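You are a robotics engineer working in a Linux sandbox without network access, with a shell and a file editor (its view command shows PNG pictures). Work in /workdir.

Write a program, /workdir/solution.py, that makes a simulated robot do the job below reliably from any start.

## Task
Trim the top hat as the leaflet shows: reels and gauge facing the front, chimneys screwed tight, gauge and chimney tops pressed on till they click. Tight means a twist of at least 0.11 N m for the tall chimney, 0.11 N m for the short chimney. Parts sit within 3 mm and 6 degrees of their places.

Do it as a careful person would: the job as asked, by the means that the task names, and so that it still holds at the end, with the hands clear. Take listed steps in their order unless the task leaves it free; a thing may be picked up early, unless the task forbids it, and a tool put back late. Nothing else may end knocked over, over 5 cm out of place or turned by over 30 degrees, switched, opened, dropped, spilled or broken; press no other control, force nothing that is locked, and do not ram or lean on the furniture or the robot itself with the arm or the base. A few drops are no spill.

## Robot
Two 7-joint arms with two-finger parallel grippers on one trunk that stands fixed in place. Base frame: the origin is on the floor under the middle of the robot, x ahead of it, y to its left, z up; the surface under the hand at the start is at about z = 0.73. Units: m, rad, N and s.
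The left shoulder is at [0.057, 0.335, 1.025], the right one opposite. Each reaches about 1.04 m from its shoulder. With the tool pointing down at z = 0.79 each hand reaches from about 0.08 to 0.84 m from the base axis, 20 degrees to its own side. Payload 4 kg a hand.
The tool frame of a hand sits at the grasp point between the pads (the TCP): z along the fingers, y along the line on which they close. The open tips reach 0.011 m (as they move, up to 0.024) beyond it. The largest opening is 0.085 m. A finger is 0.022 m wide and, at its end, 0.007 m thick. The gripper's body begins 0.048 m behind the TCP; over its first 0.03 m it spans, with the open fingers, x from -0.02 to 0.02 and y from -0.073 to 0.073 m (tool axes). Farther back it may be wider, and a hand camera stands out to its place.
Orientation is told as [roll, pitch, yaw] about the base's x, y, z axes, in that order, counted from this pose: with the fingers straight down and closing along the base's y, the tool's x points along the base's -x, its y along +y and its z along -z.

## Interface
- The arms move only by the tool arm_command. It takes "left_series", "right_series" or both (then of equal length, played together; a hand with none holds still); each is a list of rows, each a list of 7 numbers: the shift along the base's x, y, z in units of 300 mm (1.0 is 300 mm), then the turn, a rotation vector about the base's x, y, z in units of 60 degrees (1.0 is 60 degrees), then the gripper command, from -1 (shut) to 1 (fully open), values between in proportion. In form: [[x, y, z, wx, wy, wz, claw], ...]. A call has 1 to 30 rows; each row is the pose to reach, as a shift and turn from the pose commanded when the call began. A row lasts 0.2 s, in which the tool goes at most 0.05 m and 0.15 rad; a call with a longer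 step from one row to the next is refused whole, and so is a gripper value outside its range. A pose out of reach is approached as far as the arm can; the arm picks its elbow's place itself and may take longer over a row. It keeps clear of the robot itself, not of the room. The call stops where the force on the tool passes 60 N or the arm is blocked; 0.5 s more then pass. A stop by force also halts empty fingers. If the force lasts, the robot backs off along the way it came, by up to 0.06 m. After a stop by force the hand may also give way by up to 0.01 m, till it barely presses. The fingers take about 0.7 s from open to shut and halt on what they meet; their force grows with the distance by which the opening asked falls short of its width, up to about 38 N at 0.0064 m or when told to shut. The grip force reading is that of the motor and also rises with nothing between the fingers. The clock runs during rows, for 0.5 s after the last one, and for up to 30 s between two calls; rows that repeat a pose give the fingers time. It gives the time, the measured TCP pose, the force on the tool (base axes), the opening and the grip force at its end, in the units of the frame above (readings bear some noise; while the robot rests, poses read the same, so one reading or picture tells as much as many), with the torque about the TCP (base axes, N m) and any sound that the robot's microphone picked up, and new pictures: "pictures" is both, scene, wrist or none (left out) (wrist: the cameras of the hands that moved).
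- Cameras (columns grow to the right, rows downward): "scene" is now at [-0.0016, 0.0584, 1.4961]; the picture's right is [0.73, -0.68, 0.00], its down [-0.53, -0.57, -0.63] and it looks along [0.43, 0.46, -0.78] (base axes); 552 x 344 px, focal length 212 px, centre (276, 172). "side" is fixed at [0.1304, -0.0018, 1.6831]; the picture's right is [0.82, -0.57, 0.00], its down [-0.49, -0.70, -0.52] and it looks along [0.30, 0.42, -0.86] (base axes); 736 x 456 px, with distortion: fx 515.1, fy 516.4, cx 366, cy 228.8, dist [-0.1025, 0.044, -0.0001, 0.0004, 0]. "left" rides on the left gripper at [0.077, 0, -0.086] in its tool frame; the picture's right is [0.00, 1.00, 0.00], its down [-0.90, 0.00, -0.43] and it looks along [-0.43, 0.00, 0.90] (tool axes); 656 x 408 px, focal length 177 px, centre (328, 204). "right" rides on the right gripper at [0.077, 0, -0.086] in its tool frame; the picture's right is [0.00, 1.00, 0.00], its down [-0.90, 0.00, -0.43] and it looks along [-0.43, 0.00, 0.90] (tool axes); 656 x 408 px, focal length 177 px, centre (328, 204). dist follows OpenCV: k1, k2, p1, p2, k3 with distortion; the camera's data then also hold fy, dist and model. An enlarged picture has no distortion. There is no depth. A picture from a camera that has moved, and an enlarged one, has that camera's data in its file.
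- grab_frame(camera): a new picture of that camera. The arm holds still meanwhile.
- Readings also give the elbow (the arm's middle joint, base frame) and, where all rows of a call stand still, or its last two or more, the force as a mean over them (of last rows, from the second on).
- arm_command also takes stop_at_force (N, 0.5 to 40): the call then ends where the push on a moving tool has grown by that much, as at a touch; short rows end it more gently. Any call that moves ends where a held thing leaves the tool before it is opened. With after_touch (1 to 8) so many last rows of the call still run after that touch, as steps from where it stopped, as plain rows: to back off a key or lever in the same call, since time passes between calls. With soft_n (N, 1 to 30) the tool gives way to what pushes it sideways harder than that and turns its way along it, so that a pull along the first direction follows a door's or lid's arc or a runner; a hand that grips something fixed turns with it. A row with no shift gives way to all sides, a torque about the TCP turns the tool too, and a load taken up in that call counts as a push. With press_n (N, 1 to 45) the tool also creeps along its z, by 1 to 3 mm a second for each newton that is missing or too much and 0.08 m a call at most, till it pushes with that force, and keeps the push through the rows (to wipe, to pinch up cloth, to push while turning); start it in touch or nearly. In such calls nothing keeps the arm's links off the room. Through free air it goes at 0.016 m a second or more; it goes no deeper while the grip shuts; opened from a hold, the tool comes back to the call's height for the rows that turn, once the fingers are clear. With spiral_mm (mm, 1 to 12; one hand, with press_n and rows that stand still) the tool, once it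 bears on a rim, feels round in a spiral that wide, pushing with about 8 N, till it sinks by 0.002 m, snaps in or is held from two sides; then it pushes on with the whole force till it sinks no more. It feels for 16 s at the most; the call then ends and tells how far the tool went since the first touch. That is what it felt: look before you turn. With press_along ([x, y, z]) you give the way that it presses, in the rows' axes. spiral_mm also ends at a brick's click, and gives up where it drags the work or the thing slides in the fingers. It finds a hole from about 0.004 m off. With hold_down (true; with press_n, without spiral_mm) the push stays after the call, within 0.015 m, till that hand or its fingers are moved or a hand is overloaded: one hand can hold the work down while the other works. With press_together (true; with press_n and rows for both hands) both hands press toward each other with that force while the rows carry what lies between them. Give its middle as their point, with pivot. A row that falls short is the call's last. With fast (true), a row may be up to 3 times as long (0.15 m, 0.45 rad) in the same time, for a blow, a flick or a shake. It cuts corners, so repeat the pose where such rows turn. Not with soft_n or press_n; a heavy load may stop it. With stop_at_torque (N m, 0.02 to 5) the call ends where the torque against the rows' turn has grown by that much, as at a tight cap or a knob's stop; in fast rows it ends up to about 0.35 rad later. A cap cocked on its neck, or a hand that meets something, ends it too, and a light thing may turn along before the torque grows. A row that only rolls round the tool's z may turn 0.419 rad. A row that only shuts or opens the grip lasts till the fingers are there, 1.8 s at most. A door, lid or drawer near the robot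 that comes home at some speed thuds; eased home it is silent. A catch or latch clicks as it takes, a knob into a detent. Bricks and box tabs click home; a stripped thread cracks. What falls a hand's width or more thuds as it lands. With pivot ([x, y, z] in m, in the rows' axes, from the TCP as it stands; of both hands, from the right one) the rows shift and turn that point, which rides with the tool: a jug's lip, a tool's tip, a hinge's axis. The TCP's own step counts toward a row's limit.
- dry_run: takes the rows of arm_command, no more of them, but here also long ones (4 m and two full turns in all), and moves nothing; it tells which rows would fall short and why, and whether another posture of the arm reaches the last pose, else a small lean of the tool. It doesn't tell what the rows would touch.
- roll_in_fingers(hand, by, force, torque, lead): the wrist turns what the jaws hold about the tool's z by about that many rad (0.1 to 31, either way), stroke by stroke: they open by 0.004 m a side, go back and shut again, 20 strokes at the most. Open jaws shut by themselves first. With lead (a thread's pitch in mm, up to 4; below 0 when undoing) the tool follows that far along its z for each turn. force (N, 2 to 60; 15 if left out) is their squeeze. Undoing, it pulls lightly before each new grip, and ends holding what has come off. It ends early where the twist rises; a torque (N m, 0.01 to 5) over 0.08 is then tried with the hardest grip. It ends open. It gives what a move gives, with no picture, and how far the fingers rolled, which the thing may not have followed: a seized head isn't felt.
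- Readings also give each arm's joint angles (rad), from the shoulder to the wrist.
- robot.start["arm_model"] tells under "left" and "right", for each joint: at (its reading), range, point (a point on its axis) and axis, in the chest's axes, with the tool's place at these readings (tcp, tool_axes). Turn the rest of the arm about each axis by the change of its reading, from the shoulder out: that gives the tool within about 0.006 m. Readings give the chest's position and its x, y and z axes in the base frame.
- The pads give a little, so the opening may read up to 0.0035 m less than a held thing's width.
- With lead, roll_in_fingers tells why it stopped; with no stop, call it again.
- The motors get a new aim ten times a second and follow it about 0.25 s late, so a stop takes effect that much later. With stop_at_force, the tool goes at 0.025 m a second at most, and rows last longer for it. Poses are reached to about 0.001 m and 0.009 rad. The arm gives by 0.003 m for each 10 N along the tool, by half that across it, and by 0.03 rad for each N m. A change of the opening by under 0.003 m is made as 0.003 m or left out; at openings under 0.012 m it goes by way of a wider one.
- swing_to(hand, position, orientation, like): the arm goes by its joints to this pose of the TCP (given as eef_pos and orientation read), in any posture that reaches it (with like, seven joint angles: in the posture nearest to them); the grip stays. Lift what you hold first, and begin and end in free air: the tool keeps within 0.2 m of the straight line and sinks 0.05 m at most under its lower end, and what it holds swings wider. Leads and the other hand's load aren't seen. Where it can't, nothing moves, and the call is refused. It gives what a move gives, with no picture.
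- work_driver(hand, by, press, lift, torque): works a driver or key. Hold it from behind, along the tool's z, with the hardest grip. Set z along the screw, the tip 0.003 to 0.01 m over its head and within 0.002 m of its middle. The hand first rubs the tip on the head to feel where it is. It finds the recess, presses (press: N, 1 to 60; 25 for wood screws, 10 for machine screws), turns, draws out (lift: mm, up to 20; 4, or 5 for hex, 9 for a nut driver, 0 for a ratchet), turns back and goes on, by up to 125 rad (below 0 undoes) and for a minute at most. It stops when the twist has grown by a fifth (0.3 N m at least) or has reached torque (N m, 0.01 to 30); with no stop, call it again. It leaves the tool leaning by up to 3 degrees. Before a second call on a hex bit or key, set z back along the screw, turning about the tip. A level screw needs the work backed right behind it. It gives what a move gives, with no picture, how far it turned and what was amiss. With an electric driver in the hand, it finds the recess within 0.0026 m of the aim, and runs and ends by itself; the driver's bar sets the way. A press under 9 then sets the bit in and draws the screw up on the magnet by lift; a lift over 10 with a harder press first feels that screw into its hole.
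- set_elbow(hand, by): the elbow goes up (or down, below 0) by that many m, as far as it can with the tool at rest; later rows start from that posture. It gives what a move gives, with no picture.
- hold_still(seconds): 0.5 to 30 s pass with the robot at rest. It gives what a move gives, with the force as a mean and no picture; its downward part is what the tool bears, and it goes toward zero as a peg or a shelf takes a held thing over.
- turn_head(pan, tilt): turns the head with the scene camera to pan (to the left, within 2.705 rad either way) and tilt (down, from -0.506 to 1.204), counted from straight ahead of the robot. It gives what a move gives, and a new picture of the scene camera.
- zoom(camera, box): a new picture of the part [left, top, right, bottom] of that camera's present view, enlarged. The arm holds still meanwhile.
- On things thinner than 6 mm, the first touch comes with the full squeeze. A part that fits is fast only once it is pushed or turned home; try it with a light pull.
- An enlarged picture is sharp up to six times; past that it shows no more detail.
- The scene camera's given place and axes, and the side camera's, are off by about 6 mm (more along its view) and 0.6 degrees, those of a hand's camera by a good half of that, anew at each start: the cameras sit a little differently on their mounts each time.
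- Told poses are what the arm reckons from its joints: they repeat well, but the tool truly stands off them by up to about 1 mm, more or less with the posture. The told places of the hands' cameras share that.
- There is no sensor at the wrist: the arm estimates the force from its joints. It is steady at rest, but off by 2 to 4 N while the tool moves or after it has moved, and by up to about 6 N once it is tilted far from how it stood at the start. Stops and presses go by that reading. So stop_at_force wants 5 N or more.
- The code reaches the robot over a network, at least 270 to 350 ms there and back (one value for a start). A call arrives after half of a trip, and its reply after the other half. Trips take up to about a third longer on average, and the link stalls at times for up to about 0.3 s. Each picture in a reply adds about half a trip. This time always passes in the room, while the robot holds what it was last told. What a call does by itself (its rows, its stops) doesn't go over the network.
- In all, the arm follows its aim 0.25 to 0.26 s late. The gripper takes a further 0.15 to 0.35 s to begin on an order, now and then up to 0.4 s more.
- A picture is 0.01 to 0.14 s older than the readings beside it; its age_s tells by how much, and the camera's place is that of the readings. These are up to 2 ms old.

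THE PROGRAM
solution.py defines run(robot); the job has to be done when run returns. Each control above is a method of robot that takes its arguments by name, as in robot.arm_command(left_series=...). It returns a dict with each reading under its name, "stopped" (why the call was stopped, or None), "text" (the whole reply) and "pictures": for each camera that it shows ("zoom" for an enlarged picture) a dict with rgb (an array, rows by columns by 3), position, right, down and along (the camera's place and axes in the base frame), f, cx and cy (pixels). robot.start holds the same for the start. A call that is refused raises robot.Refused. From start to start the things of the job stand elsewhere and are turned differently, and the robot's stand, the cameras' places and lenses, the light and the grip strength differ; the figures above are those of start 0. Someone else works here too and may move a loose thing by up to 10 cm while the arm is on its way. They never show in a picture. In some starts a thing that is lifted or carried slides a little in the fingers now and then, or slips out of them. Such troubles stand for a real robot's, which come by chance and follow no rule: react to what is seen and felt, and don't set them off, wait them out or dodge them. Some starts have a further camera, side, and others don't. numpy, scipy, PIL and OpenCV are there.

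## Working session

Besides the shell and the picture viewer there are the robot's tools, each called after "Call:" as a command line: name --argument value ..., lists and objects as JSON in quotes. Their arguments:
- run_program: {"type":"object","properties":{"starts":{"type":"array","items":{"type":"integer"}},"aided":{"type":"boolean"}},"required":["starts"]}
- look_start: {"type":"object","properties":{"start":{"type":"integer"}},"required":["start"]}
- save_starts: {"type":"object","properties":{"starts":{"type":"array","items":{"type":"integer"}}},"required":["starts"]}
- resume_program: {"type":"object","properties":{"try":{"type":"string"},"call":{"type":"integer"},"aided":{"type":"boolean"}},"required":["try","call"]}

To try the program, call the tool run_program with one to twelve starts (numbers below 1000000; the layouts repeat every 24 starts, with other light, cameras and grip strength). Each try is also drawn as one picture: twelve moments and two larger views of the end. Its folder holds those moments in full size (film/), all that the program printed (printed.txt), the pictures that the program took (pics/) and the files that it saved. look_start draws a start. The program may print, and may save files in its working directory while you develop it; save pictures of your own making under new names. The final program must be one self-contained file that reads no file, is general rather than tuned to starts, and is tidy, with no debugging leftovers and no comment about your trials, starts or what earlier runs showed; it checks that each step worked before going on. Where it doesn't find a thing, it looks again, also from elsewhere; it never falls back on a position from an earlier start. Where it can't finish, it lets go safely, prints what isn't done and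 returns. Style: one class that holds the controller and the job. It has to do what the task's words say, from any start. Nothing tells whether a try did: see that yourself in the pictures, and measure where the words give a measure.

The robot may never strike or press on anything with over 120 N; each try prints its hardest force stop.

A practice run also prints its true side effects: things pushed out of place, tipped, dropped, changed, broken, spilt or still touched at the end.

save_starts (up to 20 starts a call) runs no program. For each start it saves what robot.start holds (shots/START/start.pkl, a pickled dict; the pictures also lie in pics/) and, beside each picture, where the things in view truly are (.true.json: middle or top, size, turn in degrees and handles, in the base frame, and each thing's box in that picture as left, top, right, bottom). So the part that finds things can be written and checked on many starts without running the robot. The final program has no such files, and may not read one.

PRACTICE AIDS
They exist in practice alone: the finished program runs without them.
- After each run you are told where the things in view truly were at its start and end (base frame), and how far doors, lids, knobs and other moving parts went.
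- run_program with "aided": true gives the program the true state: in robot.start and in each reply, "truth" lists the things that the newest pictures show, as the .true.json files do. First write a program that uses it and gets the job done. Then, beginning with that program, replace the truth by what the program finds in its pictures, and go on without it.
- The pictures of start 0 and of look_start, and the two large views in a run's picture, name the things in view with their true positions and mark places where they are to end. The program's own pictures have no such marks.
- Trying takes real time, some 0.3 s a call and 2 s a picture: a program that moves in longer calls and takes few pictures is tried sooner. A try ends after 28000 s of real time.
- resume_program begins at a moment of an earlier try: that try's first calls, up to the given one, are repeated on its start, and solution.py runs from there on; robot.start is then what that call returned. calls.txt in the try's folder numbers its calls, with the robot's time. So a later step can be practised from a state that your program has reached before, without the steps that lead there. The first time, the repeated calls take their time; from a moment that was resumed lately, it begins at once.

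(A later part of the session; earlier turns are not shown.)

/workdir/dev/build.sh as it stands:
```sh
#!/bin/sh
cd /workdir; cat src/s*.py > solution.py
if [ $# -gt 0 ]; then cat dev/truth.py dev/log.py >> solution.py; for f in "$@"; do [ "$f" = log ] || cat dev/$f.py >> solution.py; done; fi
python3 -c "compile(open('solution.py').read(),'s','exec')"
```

```bash
cd /workdir; cat src/s7_job.py | sed -n 1,520p
```

```text
# ---------------------------------------------------------------- the controller and the job

GAP = 5 * MM
LEAD, THREAD, NIP, BEARING, TWIST = 1.25 * MM / (2 * np.pi), 3.85 * MM, 12 * DEG, 0.7 * MM, 0.3
FEELING = [np.zeros(3)] * 2 + [1.6 * MM * polar(1, angle)[:3, 0] for angle in (0, 180, 60, 240, 120, 300)]
ASIDE = [np.zeros(3)] + [polar(radius, angle)[:3, 3] for radius in (25, 50, 80) for angle in range(0, 360, 45)]
DOUBTFUL, SEEN, LIKELY, SURE = 0.33, 0.36, 0.47, 0.57


class Trouble(Exception):
    """A step didn't work out."""


class Impasse(Trouble):
    """A step didn't work out, and trying it again won't help."""


class HatTrimmer:
    def __init__(self, robot):
        self.robot, self.reply = robot, robot.start
        self.lens = {hand: robot.start["pictures"][hand] for hand in SHOULDERS}
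        self.mount = {hand: inverse(self.tool(hand)) @ camera_pose(self.lens[hand]) for hand in SHOULDERS}
        self.opening = {hand: self.width(hand) for hand in SHOULDERS}
        self.things, self.on_hat, self.done, self.calibrated, self.balked = {}, ["hat"], [], [], []
        self.hand, self.held, self.last_seen, self.home = None, None, {}, None
        self.tight, self.mistakes, self.examined, self.snapped, self.settled = [], [], [], False, False

    # ------------------------------------------------------------ moving

    def call(self, name, **arguments):
        try:
            reply = getattr(self.robot, name)(**arguments)
        except self.robot.Refused as refusal:
            raise Trouble(f"the robot refused {name}: {refusal}") from None
        if "left_eef_pos" in reply:
            self.reply = reply
        self.snapped |= any(word in str(reply.get("heard")) for word in ("snap", "click"))
        return reply

    def tool(self, hand=None):
        hand = hand or self.hand
        pose = shift(self.reply[hand + "_eef_pos"])
        pose[:3, :3] = Rotation.from_euler("xyz", self.reply[hand + "_orientation"]).as_matrix()
        return pose @ FINGERS_DOWN

    def width(self, hand=None):
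        return self.reply[(hand or self.hand) + "_gripper_width"]

    def spin(self):
        joint = self.reply[self.hand + "_joint angles"][6] * SIDES[self.hand]
        return joint + wrap(arm_state(self.hand, self.tool())[2] - joint)

    def swivel(self):
        """How far the elbow is swung outward from its highest place."""
        _, middle, up, aside = elbow_circle(self.hand, self.tool())
        elbow = self.reply[self.hand + "_elbow"] - SHOULDERS[self.hand] - middle
        return np.arctan2(elbow @ aside, elbow @ up)

    def mind_elbow(self, roll=0.0):
        """Keeps the elbow swung out, which keeps the wrist bent; rolling the hand will drag it along."""
        drift, swivel = 0.25 * roll * SIDES[self.hand], self.swivel()
        up = elbow_circle(self.hand, self.tool())[2]
        if swivel > 0 and up[2] > 0.1 and not 18 * DEG < swivel + drift < 85 * DEG:
            wanted = np.clip(SWIVEL - 0.6 * drift, 20 * DEG, 85 * DEG)
            self.call("set_elbow", hand=self.hand, by=round(up[2] * (np.cos(wanted) - np.cos(swivel)), 4))

    def play(self, poses, **options):
        """Runs the tool through poses 0.2 s apart; tells whether it got to the last one."""
        claw = float(np.clip(self.opening[self.hand] / 0.0425 - 1, -1, 1))
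        for first in range(0, len(poses), 30):
            steps = [difference(self.tool(), pose) for pose in poses[first:first + 30]]
            rows = [[*(move / 0.3), *(spin / 60 / DEG), claw] for move, spin in steps]
            reply = self.call("arm_command", **{self.hand + "_series": np.round(rows, 6).tolist()}, **options)
            if self.held and self.width() < max(self.held.width - 6 * MM, 0.3 * self.held.width):
                self.lose_hold()
            if reply["stopped"] or "out of reach" in reply["text"]:
                return False
        return True

    def move(self, goal, speed=0.15, **options):
        return self.play(paced([self.tool(), goal], speed, 0.6), **options)

    def grip(self, opening):
        self.opening[self.hand] = opening
        self.play([self.tool()])
        return self.width()

    def lose_hold(self):
        name, self.held = self.held.name, None
        self.forget(name, self.tool()[:3, 3])
        raise Trouble(f"the {name} slipped out of the fingers")

    def body(self):
        """Points on the hand and on what it holds, in the tool's frame."""
        if self.held:
            load = apply(self.held.pose, self.things[self.held.name].shape.points)
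            return np.concatenate([hand_points(round(self.held.width / MM), 8 * MM), load])
        return hand_points(round(max(self.opening[self.hand], self.width()) / MM), 8 * MM)

    def slack(self, path, points, solids):
        """By how much a path keeps the room it should; it may be tighter near its ends."""
        ends = [clearance(apply(pose, points), solids) for pose in (path[0], path[-1])]
        along = np.cumsum([0] + [np.linalg.norm(a[:3, 3] - b[:3, 3]) for a, b in zip(path, path[1:])])
        wanted = np.minimum(*(end - 0.3 * abs(end) + 0.08 * way for end, way in zip(ends, (along, along[-1] - along))))
        return min(clearance(apply(pose, points), solids, 0.012) - min(want, 0.012) for pose, want in zip(path, wanted))

    def climb(self, pose, level, shifts, points, solids):
        """The pose lifted to a level, and drawn aside by one of the shifts if there is something over it."""
        if level <= pose[2, 3]:
            return pose
        tops = [within_reach(self.hand, shift(way + (level - pose[2, 3]) * Z) @ pose) for way in shifts]
        if len(tops) == 1:
            return tops[0]
        return first_clear(tops, lambda top: min(self.slack(line(pose, top), points, solids),
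                                                 clearance(apply(top, points), solids) - 0.012))[0]

    def travel(self, goal, *barriers):
        """Goes to a pose by the lowest path that is clear of everything known."""
        start, points, solids = self.tool(), self.body(), [*self.solids(self.held and self.held.name), *barriers]
        lowest = BOARD_TOP + 0.05 + max(pose[2, 3] - apply(pose, points)[:, 2].min() for pose in (start, goal))
        lowest *= np.linalg.norm((goal - start)[:2, 3]) > 0.06
        levels = [lowest, *max(start[2, 3], goal[2, 3], lowest) + np.array([0, 20, 45, 75, 110, 150, 200, 260]) * MM]

        def paths():
            for shifts, level in itertools.product((ASIDE[:1], ASIDE), levels):
                a, b = (self.climb(pose, level, shifts, points, solids) for pose in (start, goal))
                yield line(start, a)[:-1] + arc(self.hand, a, b, self.spin()) + line(b, goal)[1:]

        path, slack = first_clear(paths(), lambda path: self.slack(path, points, solids))
        if slack < -8 * MM:
            raise Trouble("no clear way for the hand")
        self.mind_elbow(arm_state(self.hand, goal)[2] - self.spin())
        arrived = self.play(paced(path, 0.13 if self.held else 0.2, 0.66))
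        self.mind_elbow()
        if not arrived and not (self.near(goal, 0.04, 0.5) and self.move(goal)):
            self.balked.append(goal)
            raise Trouble("the arm didn't get to its goal")

    def near(self, pose, length, angle):
        move, spin = difference(self.tool(), pose)
        return np.linalg.norm(move) < length and np.linalg.norm(spin) < angle

    def well_posed(self):
        """Whether the elbow is swung out and neither shoulder nor wrist is bent over backward."""
        joints = self.reply[self.hand + "_joint angles"]
        return self.swivel() > 10 * DEG and joints[1] > 0.1 and joints[5] > 0

    def unwind(self, spots):
        """Swings the arm into the posture from which all is in reach, at the first spot to which there is a way."""
        for spot in spots:
            if not self.well_posed():
                angles = Rotation.from_matrix((with_spin(self.hand, spot, 0.0) @ FINGERS_DOWN)[:3, :3]).as_euler("xyz")
                with contextlib.suppress(Trouble):
                    self.call("swing_to", hand=self.hand, position=spot[:3, 3].tolist(), orientation=angles.tolist(),
                              like=POSTURE)
        return self.well_posed()

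    def hover(self, spot):
        pose = with_spin(self.hand, spot, np.clip(self.spin(), -1.5, 1.5))
        if not self.near(pose, 0.02, 0.2):
            self.travel(pose)

    def park(self):
        """Takes the hand aside and puts its arm's posture right."""
        spots = [shift(SHOULDERS[self.hand] + (x, y * SIDES[self.hand], z)) @ FINGERS_DOWN for x, y, z in PARKING]
        if self.tool()[2, 3] > 1.0:
            self.unwind(spots[:1])
        for spot in spots[:3]:
            self.hover(spot)
            if self.unwind(spots):
                break
        self.hover(spots[0])

    def use(self, hand):
        """Makes a hand the working one, with the other out of its way."""
        if hand != self.hand:
            self.hand = next(other for other in SHOULDERS if other != hand)
            self.park()
            self.hand = hand
        if not self.well_posed():
            self.park()

    # ------------------------------------------------------------ what is where

    def note(self, name, kind, pose, entry=0.0):
        self.things[name] = Record(shape=kind, pose=pose, entry=entry)

    def forget(self, name, point):
        del self.things[name]
        self.last_seen[name] = point

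    def solids(self, *without):
        if "board" not in self.things:
            return [box((-2000, 2000), (-2000, 2000), (0, 1000))]
        return [solid for name, thing in self.things.items() if name not in without
                for solid in placed(thing.shape.solids, thing.pose)]

    def mates(self, name):
        """The things that stay with a thing: the rest of the hat, or the holder in which it stands."""
        thing = self.things[name]
        if name in self.on_hat:
            return [other for other in self.on_hat if other != name]
        return [other for other, stand in self.things.items()
                if stand.shape is thing.shape.holder and np.linalg.norm((stand.pose - thing.pose)[:3, 3]) < 4 * MM]

    def update(self, name, pose):
        """Takes a new pose for a thing and its mates."""
        step = pose @ inverse(self.things[name].pose)
        for other in [name, *self.mates(name)]:
            self.things[other].pose = step @ self.things[other].pose

    def where(self, place):
        return self.things[place.carrier].pose @ place.pose

    def nearest_hand(self, point):
        return min(self.calibrated or SHOULDERS,
                   key=lambda hand: np.linalg.norm(SHOULDERS[hand] - point) - 0.12 * (hand == self.hand))

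    # ------------------------------------------------------------ looking

    def picture(self, points, margin):
        """An enlarged picture by the working hand's camera that takes in the points."""
        lens, mount = self.lens[self.hand], self.mount[self.hand]
        q = apply(inverse(self.tool() @ mount), np.reshape(points, (-1, 3)))
        depth = np.maximum(q[:, 2:], 0.05)
        size = np.array(lens["rgb"].shape[1::-1])
        low, high = (np.clip((lens["cx"], lens["cy"]) + lens["f"] * (q[:, :2] + side * margin) / depth, 0, size)
                     for side in (-1, 1))
        low, high = low.min(0), high.max(0)
        half = size / 2 * np.clip(np.max((high - low) / size), 0.22, 0.9)
        middle = np.clip((low + high) / 2, half, size - half)
        reply = self.call("zoom", camera=self.hand, box=np.round([*(middle - half), *(middle + half)], 1).tolist())
        screens = placed(hand_solids(round(self.width() / MM)), self.tool())
        return make_view(reply["pictures"]["zoom"], self.tool() @ mount, screens)

    def view_from(self, eye, spots, radius=0.05):
        """Brings the camera as near to `eye` as the arm allows, with the spots and what is round them in view."""
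        poses, points, solids = ATTITUDES.copy(), self.body(), [*self.solids(), HEADROOM]
        marks = np.concatenate([spot + grid(radius, radius) for spot in np.reshape(spots, (-1, 3))])
        for _ in range(14):
            poses[:, :3, 3] = eye - poses[:, :3, :3] @ CAMERA[:3, 3]
            rays = unit(marks - eye) @ (poses @ CAMERA)[:, :3, :3]
            across, down = (np.arctan2(rays[..., k], rays[..., 2]) / DEG for k in (0, 1))
            outside = np.maximum(np.maximum(abs(across) - 50, abs(down + 17) - 25), 0)
            cost = (strain(self.hand, poses) + np.minimum(outside, 20).mean(1) / 2
                    + 0.3 * abs(arm_state(self.hand, poses)[2] - self.spin()))
            for k in np.argsort(cost)[:12]:
                if cost[k] < 7 and clearance(apply(poses[k], points), solids, 0.03) >= 0.025:
                    return self.travel(poses[k].copy(), HEADROOM)
            level = (eye - SHOULDERS[self.hand]) * (1, 1, 0)
            eye = eye + unit(level) * np.clip(0.45 - np.linalg.norm(level), -0.03, 0.03) + 0.01 * Z
        raise Trouble("no place to look from")

    def find_hat(self):
        """Picks out likely hats in wide pictures and lets a hand's camera confirm one."""
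        pictures = list(self.robot.start["pictures"].items())
        pictures = [picture for name, picture in pictures if name != "side"]
        for pan in (None, 0.0, 0.7, -0.7):
            if pan is not None:
                pictures = list(self.call("turn_head", pan=pan, tilt=0.9)["pictures"].values())
            for pose in likely_hats([make_view(picture, camera_pose(picture)) for picture in pictures]):
                top = apply(pose, 0.09 * Z)
                self.use(self.nearest_hand(top))
                views = [self.look_down(top, 0.13)]
                pose, _ = track(views, HAT.solids[:3], [pose], 0.04, 3 * MM, LYING_FLAT)
                poses = [pose @ at(0, 0, 0, yaw) for yaw in range(0, 360, 3)]
                pose, studs = track(views, HAT.solids[3:], poses, 3 * MM, MM, LYING_FLAT)
                pose, share = fit_pose(views, HAT.solids, pose, LYING_FLAT)
                if min(share, studs) > SEEN:
                    self.note("hat", HAT, pose)
                    self.note("board", BOARD, pose)
                    self.home = pose
                    return
        raise Trouble("the hat is nowhere to be seen")

    def calibrate(self):
        """Finds how the hand's camera truly sits, from the crown seen with the wrist turned three ways."""
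        hat, views, tools = self.things["hat"].pose, [], []
        top = apply(hat, 0.09 * Z)
        azimuth = np.arctan2(*toward_arm(self.hand, top)[1::-1])
        for spin in np.array([-2.0, 0.0, 2.0]) * (1 if self.spin() < 0 else -1):
            poses = [with_spin(self.hand, backed(shift(top) @ leaning(lean * DEG, azimuth, 0), 0.09), spin)
                     for lean in range(0, 50, 5)]
            poses = [pose for pose in poses if arm_state(self.hand, pose)[0] < 0.7
                     and clearance(apply(pose, self.body()), self.solids()) > 0.012]
            if poses:
                self.travel(poses[0])
                views.append(self.picture(top, 0.1))
                tools.append(self.tool())
        mount = self.mount[self.hand]

        def model(x):
            return nudge(hat, x[:6]), [tool @ nudge(mount, x[6:]) for tool in tools]

        spread = [*LYING_FLAT, *[4 * MM] * 3, *[0.5 * DEG] * 3]
        step, share = fit_edges(views, HAT.solids, model, spread, reaches=(20, 14, 9, *REACHES))
        if len(views) < 2 or share < SEEN:
            self.review()
            raise Trouble("the hand's camera can't be calibrated")
        self.mount[self.hand] = nudge(mount, step[6:])
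        self.update("hat", nudge(hat, step[:6]))
        self.calibrated.append(self.hand)

    def find_card(self):
        """Finds the leaflet, which stands behind the hat and in the arms' way."""
        board = self.things["board"].pose
        poses = [board @ at(x, y, -9, yaw)
                 for x in range(-200, 201, 100) for y in (200, 300) for yaw in range(-18, 19, 3)]
        for aside in (0, 0.15, -0.15):
            self.view_from(apply(board, (aside, -0.1, 0.38)), apply(board, (0, 0.2, 0.05)), 0.1)
            view = self.picture(apply(board, (0, 0.25, 0.12)), 0.3)
            pose, share = track([view], CARD.solids[:1], poses, 0.055, 0.005, 2 * LYING_FLAT, self.solids("board"))
            if share > SEEN:
                return self.note("leaflet", CARD, pose)
        raise Trouble("the leaflet can't be made out")

    def look_over(self, spots, eyes, height, margin):
        """Pictures of spots on the table from over other spots."""
        views = []
        for eye in eyes:
            near = [spot for spot in spots if np.linalg.norm(spot - eye) < 0.34]
            with contextlib.suppress(Trouble):
                self.use(self.nearest_hand(np.mean(spots, 0)))
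                self.view_from(eye + height * Z, near, 0.6 * margin)
                views += [self.picture(spot + 0.015 * Z, margin) for spot in near]
        return views

    def beside(self, spot):
        """Two spots from over which the nearer arm gets differing views of a spot."""
        hand = self.nearest_hand(spot)
        return [spot + 0.11 * toward_arm(hand, spot, angle) for angle in (-1.2, 1.2)]

    def floor(self, points):
        """The height of what lies under the points."""
        floors = [("board", 0), ("hat", 0), ("hat", 2)] + [("plate", 0)] * ("plate" in self.on_hat)
        height = np.full(len(points), TABLE)
        for name, index in floors:
            solid, = placed(self.things[name].shape.solids[index:index + 1], self.things[name].pose)
            level = np.column_stack([points[:, :2], np.full(len(points), solid.middle[2])])
            height = np.where(distance(solid, level) < 0, solid.frame[2, 3] + solid.z[1], height)
        return height

    def is_free(self, kind, pose, standing):
        """Whether a part seen at that pose would be clear of all that is known, and not an old mistake."""
        middle = apply(pose, kind.mark)
        others = self.solids(*(name for name in KIT if standing and KIT[name] is kind.holder))
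        return (clearance(apply(pose, kind.points), others) > -4 * MM
                and clearance(middle[None], self.solids("board", "hat")) > 5 * MM
                and not any(kind is old and np.linalg.norm(middle - point) < 0.008 for old, point in self.mistakes))

    def missing(self, kind=None):
        return [name for name in KIT if name not in self.things and (kind is None or KIT[name] is kind)]

    def accept(self, views, sightings, least):
        """Adds missing things from the best of the sightings."""
        for share, kind, pose, standing in best_first(sightings):
            names = self.missing(kind)
            if share > least and names and self.is_free(kind, pose, standing):
                name = reel_name(views, pose, self.solids("board")) if kind is REEL else names[0]
                if name in names:
                    self.note(name, kind, pose, kind.holder.solids[0].z[1] if standing else 0.0)
                    if standing and clearance(pose[None, :3, 3], self.solids(name, "board")) > 8 * MM:
                        for holder in self.missing(kind.holder)[:1]:
                            self.note(holder, kind.holder, pose)

    def free_floor(self, spots, radius):
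        """Points round the spots at which something could lie."""
        points = np.concatenate([spot + grid(radius, 0.004) for spot in spots])
        points = np.unique(np.round(points / 0.004), axis=0) * 0.004
        points[:, 2] = self.floor(points)
        return points[distance(TABLE_TOP, apply(inverse(self.things["board"].pose), points)) < 0]

    def identify(self, views, spots, radius, least):
        """Adds the missing things that the pictures show round the spots; returns the doubtful sightings."""
        if not views:
            return []
        if self.missing(BAND):
            self.accept(views, band_sightings(views, spots, self.solids("board")), LIKELY)
        points = self.free_floor(spots, radius)
        points = points[np.min([distance(solid, points + 0.012 * Z) for solid in self.solids("board")], 0) > 0.005]
        sightings = []
        for finder, most, ways in ((busy_spots, 24, [False]), (busy_spots, 12, [False]), (busy_spots, 10, [True]),
                                   (gleaming_spots, 4, [False, True])):
            for mark, lying in itertools.product(finder(views, points, self.solids("board"), most), ways):
                kinds = {id(KIT[name]): KIT[name] for name in self.missing()
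                         if name != "band" and (name == "ball") == (finder is gleaming_spots)}
                if kinds and clearance(mark[None] + 0.012 * Z, self.solids("board", "hat")) > 0.006:
                    found = [self.settle(*seen) for seen in
                             part_sightings(views, kinds.values(), mark, lying, self.solids("board"))]
                    self.accept(views, [seen for seen in found if len(seen[1].grasps)], SURE)
                    sightings += found
        self.accept(views, sightings, least)
        return [seen for seen in best_first(sightings) if seen[0] > DOUBTFUL]

    def settle(self, share, kind, pose, standing):
        """A sighting, with its pose set flat on what lies under it if it is nearly so."""
        flat = levelled(pose, self.floor(pose[None, :3, 3])[0])
        if tilt(pose) < 2.5 * DEG and abs(flat[2, 3] - pose[2, 3]) < 4 * MM:
            pose = flat
        return share, kind, pose, standing

    def look_into(self, doubts):
        """Takes a closer look where a part may have been seen; returns the sightings that are still in doubt."""
        left, limit = [], len(self.examined) + 5
        for _, kind, pose, standing in doubts:
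            spot = apply(pose, kind.mark) * (1, 1, 0) + BOARD_TOP * Z
            if (self.missing(kind) and self.is_free(kind, pose, standing) and len(self.examined) < limit
                    and all(np.linalg.norm(spot - other) > 0.03 for other in self.examined)):
                self.examined.append(spot)
                left += self.identify(self.look_over([spot], self.beside(spot), 0.24, 0.08), [spot], 0.04, LIKELY)
        return left

    def survey(self, names):
        """Looks for parts where they were last seen, then all over the table; doubtful sightings count last."""
        def on_board(marks):
            return apply(self.things["board"].pose, np.array([(x, y, 0) for x, y in marks]) * MM)

        lost = [name for name in names if name in self.last_seen]
        rounds = [([spot], [spot + polar(120, angle)[:3, 3] for angle in (60, 180, 300)])
                  for spot in (self.last_seen[name] * (1, 1, 0) + BOARD_TOP * Z for name in lost)]
        rounds += [(on_board(spots), on_board(eyes)) for eyes, spots in SURVEY]
        rounds += [([spot], self.beside(spot)) for spot in on_board(PATCHES)]
        doubts, self.examined = [], []
        for (spots, eyes), dropped in itertools.zip_longest(rounds, lost):
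            views, known = self.look_over(spots, eyes, 0.3, 0.14), 0
            while known < len(self.things):
                sightings, known = self.identify(views, spots, 0.15, SURE), len(self.things)
                doubts += self.look_into(sightings)
                if views and dropped and dropped not in self.things:
                    propped = propped_sightings(views, KIT[dropped], self.free_floor(spots, 0.11), self.solids("board"))
                    self.accept(views, propped, SURE)
                    doubts += [seen for seen in propped if seen[0] > LIKELY]
                if all(name in self.things for name in names):
                    return
        self.accept([], [seen for seen in doubts if len(seen[1].grasps)], SEEN)

    def screens(self, *without):
        """All that can hide a thing from the camera, but for those named."""
        held = self.held
        load = placed(self.things[held.name].shape.solids, self.tool() @ held.pose) if held else []
        return self.solids("board", held and held.name, *without) + load

    def locate(self, name, view, radius=0.012, swing=5 * DEG, about=None):
        """Finds a thing and its mates anew near their known pose; tells whether they are there."""
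        thing, mates, step = self.things[name], self.mates(name), max(1.5 * MM, radius / 25)
        kind, known, upright = thing.shape, thing.pose, tilt(thing.pose) < DEG
        solids = placed(self.solids(*(set(self.things) - set(mates))), inverse(known)) + kind.solids
        swing = 0.0 if upright and kind.fold > 2 and not mates else swing
        poses = turned(known, apply(known, kind.mark) if about is None else about, swing, solids, step)
        spread, screens = LYING_FLAT if upright else LYING_ANYHOW, self.screens(name, *mates)
        fits = [fit_pose([view], solids, known, spread, screens),
                track([view], solids, poses, radius, step, spread, screens)]
        if kind is BALL and not mates:
            poses = [fits[1][0], *(shift(way) @ known for way in grid(8 * MM, 2.5 * MM))]
            fits[1] = best_fit([view], solids, poses, spread, screens)
        shares = [share if mates else max(share, evidence([view], kind, pose, share, screens)) for pose, share in fits]
        if max(shares) < SEEN:
            return False
        jump = min(np.linalg.norm((fits[1][0] - known)[:3, 3]), 0.025)
        pose = fits[int(shares[0] < SEEN or shares[1] > shares[0] + 0.03 + 4 * jump)][0]
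        if kind is GAUGE and tilt(pose) > 60 * DEG:
            pose = stem_found([view], pose, screens)
        if kind is GAUGE and name not in self.on_hat and max(shares) > LIKELY:
            pose = face_forward([view], pose, screens)
        self.update(name, levelled(pose, known[2, 3]) if upright else pose)
        if mates:
            pose, share = fit_pose([view], kind.solids, thing.pose, LYING_FLAT / 6, self.screens(name), (2.5, 1.5, 1.5))
            if share > LIKELY:
                self.update(name, levelled(pose, known[2, 3]))
        return True

    def home_in(self, place, view):
        """Corrects a carrier's pose by the very pegs, studs or socket that are to take a part; tells if seen."""
        carrier = self.things[place.carrier]
        known, solids, foot = carrier.pose, carrier.shape.solids, place.pose[:3, 3]
        mine = [np.linalg.norm(solid.frame[:2, 3] - foot[:2]) < MM and solid.frame[2, 3] + solid.z[1] > foot[2] - MM
                for solid in solids]
        own = solids[3:] if place.shape is PLATE else list(itertools.compress(solids, mine))
        if not own:
            return False
        ends = [apply(solid.frame, circle(2.5 * MM, solid.z[1], 0.4 * MM)[0]) for solid in own
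                if any(solid is end for end in HAT.solids[-2:])]
        screens = self.screens(place.carrier) + placed(solids[:1] * (not mine[0]), known)
        poses = turned(known, known[:3, 3], 3.5 * DEG * (carrier.shape is BAND or place.shape is PLATE), own, 0.4 * MM)
        pose, share = track([view], own, poses, 4 * MM, 0.6 * MM, LYING_FLAT * (0.25, 0.25, 1, 1, 1, 0.01), screens,
                            np.concatenate(ends) if ends else None)
        if share > LIKELY:
            self.update(place.carrier, levelled(pose, known[2, 3]))
        return share > LIKELY

    def look_down(self, spot, margin):
        self.view_from(spot + 0.12 * toward_arm(self.hand, spot) + 0.3 * Z, spot, 0.13)
        return self.picture(spot, margin)

    def spot_hat(self):
        self.locate("hat", self.look_down(apply(self.things["hat"].pose, 0.09 * Z), 0.22), 0.11, 30 * DEG)

    def review(self):
        """Finds the hat anew, and the board if that has gone with it; tells whether they have been moved."""
        hat, board = self.things["hat"].pose, self.things["board"].pose
        self.spot_hat()
        if self.hat_is_at(hat):
            return False
        step = self.things["hat"].pose @ inverse(hat)
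        self.home, self.settled = step @ self.home, False
        taken = (*self.on_hat, self.held and self.held.name)
        loose = [name for name in self.things if name in KIT and name not in taken]
        if loose:
            solids = placed(self.solids(*(set(self.things) - set(loose))), inverse(board))
            spot = np.median([self.things[name].pose[:3, 3] for name in loose], 0)
            view = self.look_down((spot + apply(step, spot)) / 2, 0.22)
            (_, stayed), (pose, went) = (
                track([view], solids, turned(pose, pose[:3, 3], 2 * DEG, solids, 2 * MM), 6 * MM, 2 * MM, LYING_FLAT,
                      self.screens(*loose)) for pose in (board, step @ board))
            for name in ("board", *loose) if went > stayed else ():
                self.things[name].pose = levelled(pose, BOARD_TOP) @ inverse(board) @ self.things[name].pose
        return True

    def rule_out_move(self):
        """For when a thing isn't seen at its place: makes sure that the hat is still at its own."""
```

```bash
cd /workdir; cat src/s7_job.py | sed -n 520,1100p
```

```text
        """For when a thing isn't seen at its place: makes sure that the hat is still at its own."""
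        tool = self.tool()
        if self.review():
            raise Trouble("the hat has been moved")
        self.travel(tool)

    def look_at(self, name, margin=0.02):
        thing = self.things[name]
        return self.picture(apply(thing.pose, thing.shape.points), margin)

    def look_in_hand(self, pushed=False):
        """Measures how the held part sits in the fingers at the first clear look; later, whether it has slid."""
        held, tool, mount = self.held, self.tool(), self.mount[self.hand]
        kind, pose, others = self.things[held.name].shape, tool @ held.pose, self.solids(held.name, "board")
        shown = ~hidden(others, apply(pose, (held.imprint or kind).points), (tool @ mount)[:3, 3], -MM)
        if shown.mean() < 0.7:
            return
        view = self.picture(apply(pose, kind.points), 0.02)
        if held.imprint:
            own = Record(**{**vars(view), "camera": mount, "smaller": {}})
            own.screens = hand_solids(round(self.width() / MM))
            marks = Record(points=held.imprint.points[shown], grain=held.imprint.grain[shown])
            pose = tool @ follow(own, kind, marks, held.pose, unit(-tool[2, :3] * (1, 0, 1)) * (not pushed))
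        elif kind.fold > 2:
            along = unit(np.cross(tool[:3, 1], Z))
            poses = [shift(along * way * MM) @ pose for way in (range(-6, 7, 2) if kind is BALL else [0])]
            seen, share = best_fit([view], kind.solids, poses, LYING_FLAT / 3, others, REACHES[1:])
            if share > LIKELY:
                pose = between(pose, seen, 1 - 0.5 * MM / max(np.linalg.norm((seen - pose)[:3, 3]), MM))
        if kind is PLATE:
            poses = [pose @ BOSS @ at(0, 0, 0, yaw) @ inverse(BOSS) for yaw in range(-6, 7, 3)]
            seen, share = best_fit([view], kind.solids, poses, SEATED * (1, 1, 1, 0.5, 0.5, 1), others)
            pose = seen if share > LIKELY else pose
        held.pose = inverse(tool) @ pose
        held.imprint = held.imprint or imprint(view, kind, pose, others)

    # ------------------------------------------------------------ planning

    def ease(self, hand, kind, pose, entry):
        """What each grasp of a part at that pose costs the arm; infinite if it is out of reach."""
        tools = pose @ kind.grasps
        cost = strain(hand, tools) + kind.costs[:, None] + 0.4 * (hand != self.hand) + 4 * (hand not in self.calibrated)
        cost += 0.3 * (strain(hand, raised(tools, entry + 0.02)) + strain(hand, backed(tools, 0.06)))
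        cost[abs(tools[..., 2, 1]) > 0.3] = np.inf
        floor = apply(pose, kind.points)[:, 2].min()
        for width in np.unique(kind.widths):
            these = kind.widths == width
            lowest = np.min(tools[these][..., 2, :3] @ hand_corners(round((width + 2 * GAP) / MM)).T, -1)
            cost[these] += np.where(lowest + tools[these][..., 2, 3] > floor + 1.5 * MM, 0, np.inf)
        for failed in self.balked:
            alike = np.einsum("...ij,ij->...", tools[..., :3, :3], failed[:3, :3]) > 2.85
            cost[alike & (np.linalg.norm(tools[..., :3, 3] - failed[:3, 3], axis=-1) < 0.1)] += 6
        return cost

    def crowding(self, kind, pose, entry, tool, width, others):
        """What the lack of room costs a hand that comes to a part along its fingers and lifts it."""
        points = hand_points(round((width + 2 * GAP) / MM), 4 * MM)
        with_part = others + placed(kind.solids, pose)
        room = 7 * MM
        ways = [(backed(tool, length), with_part) for length in (0, 0.015, 0.035, 0.06)]
        for way, solids in ways + [(raised(tool, height), others) for height in np.arange(0.02, entry + 0.02, 0.02)]:
            room = clearance(apply(way, points), solids, room)
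            if room < 1.2 * MM:
                return np.inf
        blind = hidden(others, apply(pose, [kind.mark]), (backed(tool, 0.04) @ CAMERA)[:3, 3])[0] and kind is not BAND
        return (max(4.5 * MM - room, 0) / (2.5 * MM)) ** 2 + 1.0 * blind

    def stops(self, name):
        """Places where a part may be put down to be taken anew."""
        thing, board = self.things[name], self.things["board"].pose
        kind, others = thing.shape, self.solids(name, "board")
        size = max(np.linalg.norm(apply(rest, kind.points)[:, :2], axis=1).max() for rest in kind.rests)
        spots = np.array([(x, y, 12) for x in range(-380, 381, 20) for y in range(-120, 121, 20)]) * MM
        spots = spots[np.all(abs(spots[:, :2]) < (0.43, 0.165) - 0.7 * size, 1)]
        room = np.min([distance(solid, apply(board, spots)) for solid in others], 0) - size
        chosen = set()
        for hand, wish in itertools.product(SHOULDERS, (0.0, 1.0)):
            away = abs(np.linalg.norm((apply(board, spots) - SHOULDERS[hand])[:, :2], axis=1) - 0.48)
            way = np.linalg.norm(apply(board, spots) - thing.pose[:3, 3], axis=1)
            chosen.add(np.argmin(np.where(room > 0.01, away + wish * way - 3 * np.minimum(room, 0.05), np.inf)))
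        places = [seat(kind, "board", shift(*spots[k, :2], 0) @ at(0, 0, 0, yaw) @ rest, 0)
                  for k in chosen if room[k] > 0.01 for rest in kind.rests
                  for yaw in range(0, 1 if kind.fold > 2 and tilt(rest) < DEG else 360, 15 if kind.fold == 1 else 30)]
        for holder, stand in self.things.items():
            mouth = apply(stand.pose, [0.03 * Z])
            if stand.shape is kind.holder and clearance(mouth, self.solids(name, holder)) > 5 * MM:
                places += [seat(kind, holder, at(0, 0, 0, yaw), stand.shape.solids[0].z[1] / MM)
                           for yaw in range(0, 360 // kind.fold, 15)]
        return places

    def route(self, name, places):
        """The first move of the cheapest way to bring a part to places[0], by way of the other places."""
        thing, hands, others = self.things[name], list(SHOULDERS), self.solids(name)
        kind = thing.shape
        nodes = [(thing.pose, thing.entry)] + [(self.where(place), place.entry) for place in places]
        cost = np.array([[self.ease(hand, kind, *node) for hand in hands] for node in nodes], np.float32)
        cost[1, [hand not in self.calibrated for hand in hands]] = cost[1, :, ~kind.lifts] = np.inf
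        checked, best = np.zeros(cost.shape, bool), cost.min(-1)
        while chain := cheapest_chain(best.reshape(len(nodes), -1)):
            grips = [(node, *np.unravel_index(hold, best.shape[1:])) for *ends, hold in chain for node in ends]
            grips = [(*grip, cost[grip].argmin()) for grip in grips]
            unchecked = [grip for grip in grips if not checked[grip]]
            if not unchecked:
                (_, hand, k, twin), (end, _, _, end_twin) = grips[:2]
                return Record(hand=hands[hand], grasp=kind.grasps[k, twin], width=kind.widths[k], place=places[end - 1],
                              goal=nodes[end][0] @ kind.grasps[k, end_twin])
            for grip in unchecked:
                node, _, k, twin = grip
                extra = self.crowding(kind, *nodes[node], nodes[node][0] @ kind.grasps[k, twin], kind.widths[k], others)
                cost[node, :, k, twin] += extra
                checked[node, :, k, twin] = True
                best[node, :, k] = cost[node, :, k].min(-1)
                if extra > 0:
                    break
        return None

    def plan(self, name):
        move = self.route(name, [LEAFLET[name]]) or self.route(name, [LEAFLET[name], *self.stops(name)])
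        if not move:
            self.forget(name, apply(self.things[name].pose, self.things[name].shape.mark))
            raise Trouble(f"no way to bring the {name} to its place")
        return move

    # ------------------------------------------------------------ handling

    def standoff(self, kind, grasp):
        """How far back along the fingers the hand is clear of a part."""
        q = apply(inverse(grasp), kind.points)
        return np.clip(0.04 - q[np.hypot(q[:, 0], q[:, 1]) < 0.03, 2].min(), 0.035, 0.09)

    def take_hold(self, name, hand, grasp, width):
        """Looks at a part from close by and shuts the fingers on it; False if it has been moved."""
        thing = self.things[name]
        self.use(hand)
        self.opening[hand] = width + 2 * GAP
        planned, standoff = thing.pose @ grasp, self.standoff(thing.shape, grasp)
        self.travel(within_reach(hand, backed(planned, standoff)))
        seen = self.locate(name, self.look_at(name, 0.03), 0.012 if thing.entry else 0.025, 15 * DEG)
        middle = apply(thing.pose, thing.shape.mark)
        found_twice = np.linalg.norm(middle - self.last_seen.get(name, np.inf)) < 8 * MM
        if not seen and not found_twice:
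            self.rule_out_move()
            if name not in self.on_hat:
                self.forget(name, middle)
                raise Trouble(f"the {name} isn't where it was")
        tool = thing.pose @ grasp
        move, spin = difference(planned, tool)
        if np.linalg.norm(move) > 6 * MM or np.linalg.norm(spin) > 6 * DEG:
            return False
        self.move(within_reach(hand, backed(tool, standoff - 0.008)))
        self.move(tool, 0.05, stop_at_force=12)
        if self.near(tool, 2.5 * MM, 0.05):
            felt = self.grip(0)
            if max(width - 4 * MM, 0.3 * width) < felt < width + 2.5 * MM:
                return True
            if name not in self.on_hat:
                self.mistakes += [(thing.shape, middle)] * bool(found_twice)
                self.forget(name, middle)
        self.balked.append(tool)
        self.let_go(width, standoff)
        raise Trouble(f"the fingers didn't get hold of the {name}")

    def let_go(self, width, standoff):
        self.held = None
        self.grip(width + 2 * GAP)
        self.move(within_reach(self.hand, backed(self.tool(), standoff)), 0.1)

    def pick(self, name, move):
        if not self.take_hold(name, move.hand, move.grasp, move.width):
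            return False
        thing = self.things[name]
        pose = inverse(self.tool()) @ thing.pose
        pose[1, 3] = inverse(move.grasp)[1, 3]
        self.held = Record(name=name, pose=pose, width=move.width, imprint=None)
        self.snapped = False
        self.look_in_hand()
        self.move(raised(self.tool(), thing.entry + 0.012), 0.06)
        return True

    def drag(self, name, move, pose, landmark):
        """Slides a thing over the board to a pose, and looks at the landmark to see where it has got to."""
        if not self.take_hold(name, move.hand, move.grasp, move.width):
            return
        thing, others = self.things[name], self.solids(name, "board", *self.on_hat * (name in self.on_hat))
        grasp, rim = inverse(thing.pose) @ self.tool(), thing.shape.points
        corner = shift((pose - thing.pose)[:3, 3]) @ thing.pose
        ways = [line(thing.pose, pose), line(thing.pose, corner)[:-1] + line(corner, pose)]
        way = max(ways, key=lambda way: min(self.slack(way, rim, others), 0))
        if self.slack(way, rim, others) > -8 * MM:
            lifted = [raised(step @ grasp, (5 if name in self.on_hat else 2) * MM) for step in way]
            self.play(paced([self.tool(), *lifted, way[-1] @ grasp], 0.05, 0.3), stop_at_force=15)
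            reached = self.tool() @ inverse(grasp)
            self.update(name, levelled(reached, pose[2, 3]))
        self.let_go(move.width, self.standoff(thing.shape, grasp))
        if not self.locate(landmark, self.look_at(landmark, 0.03), 0.015, 15 * DEG) and name in self.on_hat:
            self.spot_hat()

    def goal(self, place, like):
        """The tool's pose that puts the held part at its place, turned much like the one given."""
        held, pose, others = self.held, self.where(place), self.solids(self.held.name)
        tools = pose @ place.shape.twins @ inverse(held.pose)
        cost = strain(self.hand, tools, leeway=1) + [8 * np.linalg.norm(difference(like, tool)[1]) for tool in tools]
        points = hand_points(round(held.width / MM) + 4, 4 * MM)
        for k in np.argsort(cost):
            if np.isfinite(cost[k]) and clearance(apply(tools[k], points), others) > 0:
                return tools[k]
        raise Trouble(f"the {held.name} sits badly in the fingers")

    def take_aim(self, place, goal):
        """Hovers where the camera sees the place past the held part, and measures both."""
        carrier, points, others = self.things[place.carrier], self.body(), self.solids(self.held.name)
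        target = self.where(place)
        reach = np.hypot(*place.shape.points[:, :2].T).max() + 0.012
        marks = skin([solid for solid in placed(carrier.shape.solids, carrier.pose) if solid.stuff], 4 * MM)
        marks = marks[(np.hypot(*(marks - target[:3, 3])[:, :2].T) < reach) & (marks[:, 2] > target[2, 3])]
        load = hand_solids(round(self.held.width / MM)) + placed(place.shape.solids, self.held.pose)
        screens = self.solids(self.held.name, place.carrier)

        def merit(pose):
            free = np.isfinite(strain(self.hand, pose)) and clearance(apply(pose, points), others) > 0.008
            covered = hidden(placed(load, pose) + screens, marks, (pose @ CAMERA)[:3, 3]).mean() if len(marks) else 0
            return 5 * free - covered - 3 * np.linalg.norm(pose[:3, 3] - goal[:3, 3])

        self.travel(max((within_reach(self.hand, shift(way + (place.entry + height) * Z) @ goal)
                         for way in ASIDE for height in (0.02, 0.04)), key=merit))
        self.look_in_hand()
        if place.carrier != "board":
            view = self.picture(marks, 0.05)
            if not any([self.locate(place.carrier, view), self.home_in(place, view)]):
                self.rule_out_move()

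    def put(self, place, goal):
        """Slides the held part onto its place, feeling round if it lands beside it."""
        rest, deep = THREAD * (place.joint == "screw"), place.entry > 0.02
        leeway = 1.5 * MM if place.joint == "click" else 0.3 * place.entry if deep else 2.8 * MM
        for attempt, offset in enumerate(FEELING):
            if attempt in (0, 1, 5):
                self.take_aim(place, self.goal(place, goal))
            unseen_slide = 0.017 * (deep and not self.held.imprint)
            goal = shift(offset) @ self.goal(place, goal)
            above = raised(goal, place.entry + 6 * MM + unseen_slide)
            self.travel(above)
            for _ in range(3):
                self.move(raised(goal, rest - 1.5 * MM), 0.02, stop_at_force=7)
                left = self.tool()[2, 3] - goal[2, 3] - rest
                if not 2 * MM < left < place.entry - rest - 3 * MM:
                    break
            if not place.entry or left < min(leeway + unseen_slide, place.entry - 3 * MM):
                return
            self.move(raised(above, 4 * MM), 0.06)
            self.look_in_hand(pushed=True)
        raise Trouble(f"the {self.held.name} won't go onto its place")

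    def press(self, name):
< truncated lines 255-278 >
...ve(raised(tool, 0.035), 0.05)
        if not self.snapped:
            self.on_hat.remove(name)
            raise Trouble(f"the {name} doesn't click")

    def seating(self, name):
        """Looks at a part's place: how the part lies there (None if it isn't to be seen), and whether that is right."""
        place = LEAFLET[name]
        view, kind, screens = self.look_at(name, 0.04), place.shape, self.screens(name)
        self.locate(place.carrier, view, 0.006, 3 * DEG)
        target = raised(self.where(place), THREAD * (place.joint == "screw"))
        seats = turned(target, target[:3, 3], 12 * DEG * (kind.fold <= 2), kind.solids, 1.5 * MM)
        perches = [raised(target, height) for height in np.arange(place.entry, 8 * MM, -4 * MM)]
        fits = [fit_pose([view], kind.solids, target, SEATED, screens),
                track([view], kind.solids, seats, 3 * MM, 1.5 * MM, SEATED, screens),
                track([view], kind.solids, perches, 6 * MM, 1.5 * MM, LYING_ANYHOW, screens)]
        shares = [max(share, evidence([view], kind, pose, share, screens)) for pose, share in fits]
        if max(shares) < SEEN:
            return None, False
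        best = np.argmax(np.subtract(shares, (0, 0.05, 0.2)))
        pose = face_forward([view], fits[best][0], screens) if kind is GAUGE else fits[best][0]
        if best == 2 or abs(difference(target, pose)[1][2]) * (kind.fold <= 2) > 4 * DEG:
            return pose, False
        return levelled(pose, target[2, 3]) if kind is BAND or kind is PLATE else target, True

    def check(self, name):
        """Makes sure that a part that was let go sits at its place; if so it now belongs to the hat."""
        thing = self.things[name]
        pose, right = self.seating(name)
        if not right:
            if self.review():
                thing.pose = self.where(LEAFLET[name])
            spot = apply(thing.pose, thing.shape.mark)
            self.view_from(spot + 0.13 * toward_arm(self.hand, spot, 0.7) + 0.17 * Z, spot)
            again, right = self.seating(name)
            pose = pose if again is None else again
        if pose is None:
            self.forget(name, thing.pose[:3, 3])
            raise Trouble(f"the {name} isn't on the hat")
        thing.pose = pose
        if not right:
            raise Trouble(f"the {name} doesn't sit right")
        self.on_hat.append(name)

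    def strokes(self, name):
        """The hand, first grasp, width and sweep of the best clockwise strokes round a chimney."""
        kind, pose, others = self.things[name].shape, self.where(LEAFLET[name]), self.solids(name)
        cost = np.array([self.ease(hand, kind, pose, 0.0) for hand in self.calibrated])
        checked = np.zeros(cost.shape[1:], bool)
        while True:
            sums = np.cumsum([np.roll(cost, k, -1) for k in range(15)], 0)
            merit = np.array([sums[count] / (count + 1) + 12 / count for count in range(3, 15)])
            if np.isinf(merit.min()):
                raise Trouble(f"no room to turn the {name}")
            count, hand, k, first = np.unravel_index(merit.argmin(), merit.shape)
            twins = (first - np.arange(count + 4)) % kind.fold
            if checked[k, twins].all():
                return self.calibrated[hand], kind.grasps[k, first], kind.widths[k], (count + 3) * 2 * np.pi / kind.fold
            for twin in twins[~checked[k, twins]]:
                cost[:, k, twin] += self.crowding(kind, pose, 0.0, pose @ kind.grasps[k, twin], kind.widths[k], others)
                checked[k, twin] = True

    def wind(self, axis, by, sink=0.0, feeling=False):
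        """Swings the tool clockwise round an upright axis, if need be feeling for the twist; tells how far it got."""
        path = [raised(turn(-Z * by * share, axis[:3, 3]) @ self.tool(), -sink * share)
                for share in np.linspace(0, 1, int(abs(by) / (2 * DEG)) + 2)]
        if feeling:
            self.play(path[1:], stop_at_torque=TWIST)
        else:
            self.play(paced(path, 0.2, 0.66))
        return by - difference(path[-1], self.tool())[1][2]

    def screw(self, name):
        """Runs a chimney nearly down in long strokes, then nips it tight.

        It is tight once the twist keeps stopping the hand, the hat turns along or the fingers slip over the
        nut's corners. The hand bears on the first chimney, lest the second draw the plate from under it.
        """
        thing = self.things[name]
        hand, grasp, width, sweep = self.strokes(name)
        if not self.take_hold(name, hand, grasp, width):
            return
        axis, turns, widths, gains, headings = thing.pose, [], [self.width()], [], []
        thing.pose = self.where(LEAFLET[name])
        run_down = max((axis - thing.pose)[2, 3] / LEAD - 4 * NIP, 0)
        count = int(np.ceil(run_down / sweep))
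        for nips, by in enumerate([run_down / max(count, 1)] * count + [NIP] * 40, 1 - count):
            if sum(turns) + by > sweep + 2 * DEG:
                self.grip(width + 2 * GAP)
                self.wind(axis, -sum(turns))
                self.mind_elbow(sum(turns) / 2)
                self.move(axis @ grasp)
                turns, widths = [], [self.grip(0)]
            gains.append(self.wind(axis, by, LEAD * by + BEARING * (not turns and not self.tight), nips > 0))
            axis, turns, widths = raised(axis, -LEAD * gains[-1]), turns + gains[-1:], widths + [self.width()]
            if abs(widths[-1] - width) > 4 * MM:
                break
            stalled = nips > 2 and self.reply["stopped"] and sum(gains[-3:]) < NIP
            if nips >= 0 and gains[-1] > NIP / 3:
                self.locate("plate", self.look_at("plate", 0.05), 0.006, 20 * DEG, axis[:3, 3])
                headings.append(heading(self.things["hat"].pose))
            followed = headings and wrap(headings[-3:][0] - headings[-1]) > NIP / 2
            slipped = nips > 4 and widths[-1] - min(widths) > 0.9 * MM
            if stalled or followed or slipped:
                self.tight.append(name)
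                break
        self.let_go(width, self.standoff(thing.shape, grasp))
        if not self.locate("plate", self.look_at("plate", 0.05), 0.008, 10 * DEG, axis[:3, 3]):
            self.spot_hat()
        if name not in self.tight:
            raise Trouble(f"the {name} doesn't get tight")

    def working_pose(self):
        """The hat's pose nearest to its home at which the places that are still empty are in reach."""
        hat, loose = self.things["hat"].pose, self.solids("board", *self.on_hat)
        places = [place for name, place in LEAFLET.items() if name not in self.on_hat]
        way = unit((SHOULDERS[self.nearest_hand(hat[:3, 3])] - hat[:3, 3]) * (1, 1, 0))
        brim = skin(HAT.solids[:1], 0.01)

        def burden(length, yaw):
            pose = shift(way * length) @ self.home @ at(0, 0, 0, yaw)
            step, others = pose @ inverse(hat), self.solids(*self.on_hat)
            others += placed([solid for name in self.on_hat for solid in
                              placed(self.things[name].shape.solids, self.things[name].pose)], step)
            if length and clearance(apply(pose, brim), loose) < 5 * MM:
                return np.inf, pose
            worst = max(self.easiest(place.shape, step @ self.where(place), place.entry, others) for place in places)
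            return worst + 40 * length + yaw / 12, pose

        for lengths in ((0, 0.025), (0.05, 0.075, 0.1)):
            options = [burden(length, yaw) for length in lengths for yaw in (0, 12, 24)]
            least, pose = min(options, key=lambda option: option[0])
            if np.isfinite(least):
                return pose
        return hat

    def easiest(self, kind, pose, entry, others):
        """The least that it costs to hold a part at a pose."""
        cost = np.min([self.ease(hand, kind, pose, entry) for hand in self.calibrated], 0)
        least = np.inf
        for k, twin in zip(*np.unravel_index(np.argsort(cost, None), cost.shape)):
            if cost[k, twin] >= least:
                break
            tool = pose @ kind.grasps[k, twin]
            least = min(least, cost[k, twin] + self.crowding(kind, pose, entry, tool, kind.widths[k], others))
        return least

    def hat_is_at(self, pose):
        move, spin = difference(self.things["hat"].pose, pose)
        return np.linalg.norm(move) < 0.012 and np.linalg.norm(spin) < 6 * DEG

    def slide_hat(self, pose, name):
        """Slides the hat to a pose by one of the parts that are fast on it."""
        if self.hat_is_at(pose):
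            return
        thing, others = self.things[name], self.solids(name)
        kind, step = thing.shape, pose @ inverse(self.things["hat"].pose)
        cost = np.array([self.ease(hand, kind, thing.pose, 0) + self.ease(hand, kind, step @ thing.pose, 0)
                         for hand in self.calibrated])
        for hand, k, twin in zip(*np.unravel_index(np.argsort(cost, None), cost.shape)):
            grasp, width = kind.grasps[k, twin], kind.widths[k]
            if np.isinf(cost[hand, k, twin]):
                raise Trouble("no way to slide the hat")
            if self.crowding(kind, thing.pose, 0, thing.pose @ grasp, width, others) < 0.5:
                break
        self.drag(name, Record(hand=self.calibrated[hand], grasp=grasp, width=width), step @ thing.pose, "plate")

    # ------------------------------------------------------------ the job

    def put_away(self):
        """Sets down whatever is still held, where there is room."""
        held = self.held
        thing = self.things[held.name]
        for place in sorted(self.stops(held.name), key=lambda place: tilt(place.pose)):
            try:
                goal = self.goal(place, self.tool())
            except Trouble:
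                continue
            self.put(place, goal)
            thing.pose, thing.entry = self.where(place), place.entry
            break
        self.let_go(held.width, self.standoff(thing.shape, inverse(held.pose)))

    def seek(self, name):
        """Looks for a lost part; if it was last seen over its place, it may have dropped onto that."""
        place = LEAFLET[name]
        if name in self.last_seen and np.linalg.norm(self.last_seen[name][:2] - self.where(place)[:2, 3]) < 0.04:
            self.note(name, place.shape, self.where(place), place.entry)
            with contextlib.suppress(Trouble):
                self.check(name)
        if name not in self.things:
            self.survey([name])
        if name not in self.things:
            raise Impasse(f"the {name} is nowhere to be seen")

    def bring(self, name):
        """Makes one move with a part: to its place, or to a stop on the way there."""
        if name not in self.things:
            return self.seek(name)
        if not self.settled and "tall chimney" in self.tight:
            return self.shift_hat(self.working_pose(), "short chimney" if "gauge" in self.on_hat else "plate")
        move = self.plan(name)
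        if move.place.carrier == "board" and not self.things[name].shape.lifts.all():
            return self.drag(name, move, self.where(move.place), name)
        if not self.pick(name, move):
            return
        self.put(move.place, move.goal)
        thing, grasp = self.things[name], inverse(self.held.pose)
        thing.pose, thing.entry = self.where(move.place), move.place.entry
        self.let_go(move.width, self.standoff(thing.shape, grasp))
        if move.place is LEAFLET[name]:
            self.check(name)

    def persist(self, step, done, tries):
        """Repeats a step till it is done, recovering from what goes wrong unless that keeps coming back."""
        troubles = []
        for _ in range(tries):
            if done():
                return
            try:
                if self.held:
                    self.put_away()
                step()
            except Trouble as trouble:
                troubles.append(str(trouble))
                if isinstance(trouble, Impasse) or troubles.count(str(trouble)) > 3:
                    raise
        if not done():
            raise Trouble(troubles[-1] if troubles else "a step took too many tries")

    def get_ready(self):
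        self.find_hat()
        for hand in sorted(SHOULDERS, key=lambda hand: hand != self.hand):
            if hand == self.hand or np.linalg.norm(self.things["hat"].pose[:2, 3] - SHOULDERS[hand][:2]) < 0.87:
                self.use(hand)
                with contextlib.suppress(Trouble):
                    self.persist(self.calibrate, lambda: hand in self.calibrated, 2)
            if "leaflet" not in self.things:
                self.find_card()
        if not self.calibrated:
            raise Trouble("neither hand's camera can be calibrated")
        self.home = self.things["hat"].pose
        if self.hat_is_at(self.things["board"].pose):
            self.things["board"].pose = self.home
        self.survey(list(LEAFLET))

    def advance(self, name):
        """Takes the next step with a part: brings it to its place, or makes it fast there."""
        joint = LEAFLET[name].joint
        if name not in self.on_hat:
            self.bring(name)
        elif joint == "screw" and name not in self.tight:
            self.screw(name)
        elif joint == "click" and not self.snapped:
            self.press(name)
        else:
            self.done.append(name)

    def fit(self, name):
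        self.persist(lambda: self.advance(name), lambda: name in self.done, 30)

    def shift_hat(self, pose, name):
        self.settled = True
        with contextlib.suppress(Trouble):
            self.persist(lambda: self.slide_hat(pose, name), lambda: self.hat_is_at(pose) or not self.settled, 3)

    def put_hat_back(self):
        """Brings the hat near its home by the short chimney, turning it only the way that tightens that."""
        hat, chimney = self.things["hat"].pose, self.things["short chimney"].pose
        pose = turn(Z * min(wrap(heading(self.home) - heading(hat)), 0), chimney[:3, 3]) @ hat
        way = (self.home - pose)[:3, 3]
        self.shift_hat(shift(unit(way) * max(np.linalg.norm(way) - 0.03, 0)) @ pose, "short chimney")

    def trim(self):
        self.get_ready()
        for name in LEAFLET:
            self.fit(name)
        self.put_hat_back()

    def withdraw(self):
        """Sets down what is held and takes the hand clear of the hat."""
        with contextlib.suppress(Trouble):
            if self.held:
                self.put_away()
        with contextlib.suppress(Trouble):
            if self.hand:
                self.park()

    def run(self):
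        try:
            self.trim()
        except Trouble as trouble:
            print(f"Stopped: {trouble}.")
        self.withdraw()
        undone = [name for name in LEAFLET if name not in self.done]
        print("Not done: " + ", ".join(undone) + "." if undone else "The hat is trimmed.")


def run(robot):
    HatTrimmer(robot).run()
```

```bash
cd /workdir; sed -i 's/\[NIP\] \* 40/[NIP] * 60/' src/s7_job.py; sh dev/build.sh; wc solution.py; grep -n "truth\|open(\|pickle\|Dev" solution.py | head; cp solution.py dev/sol_051.py; rm -rf src_bak51; cp -r src src_bak51; python3 -m pyflakes solution.py 2>&1 | head
```

```text
  2107  13832 111947 solution.py
python3.13: No module named pyflakes
```

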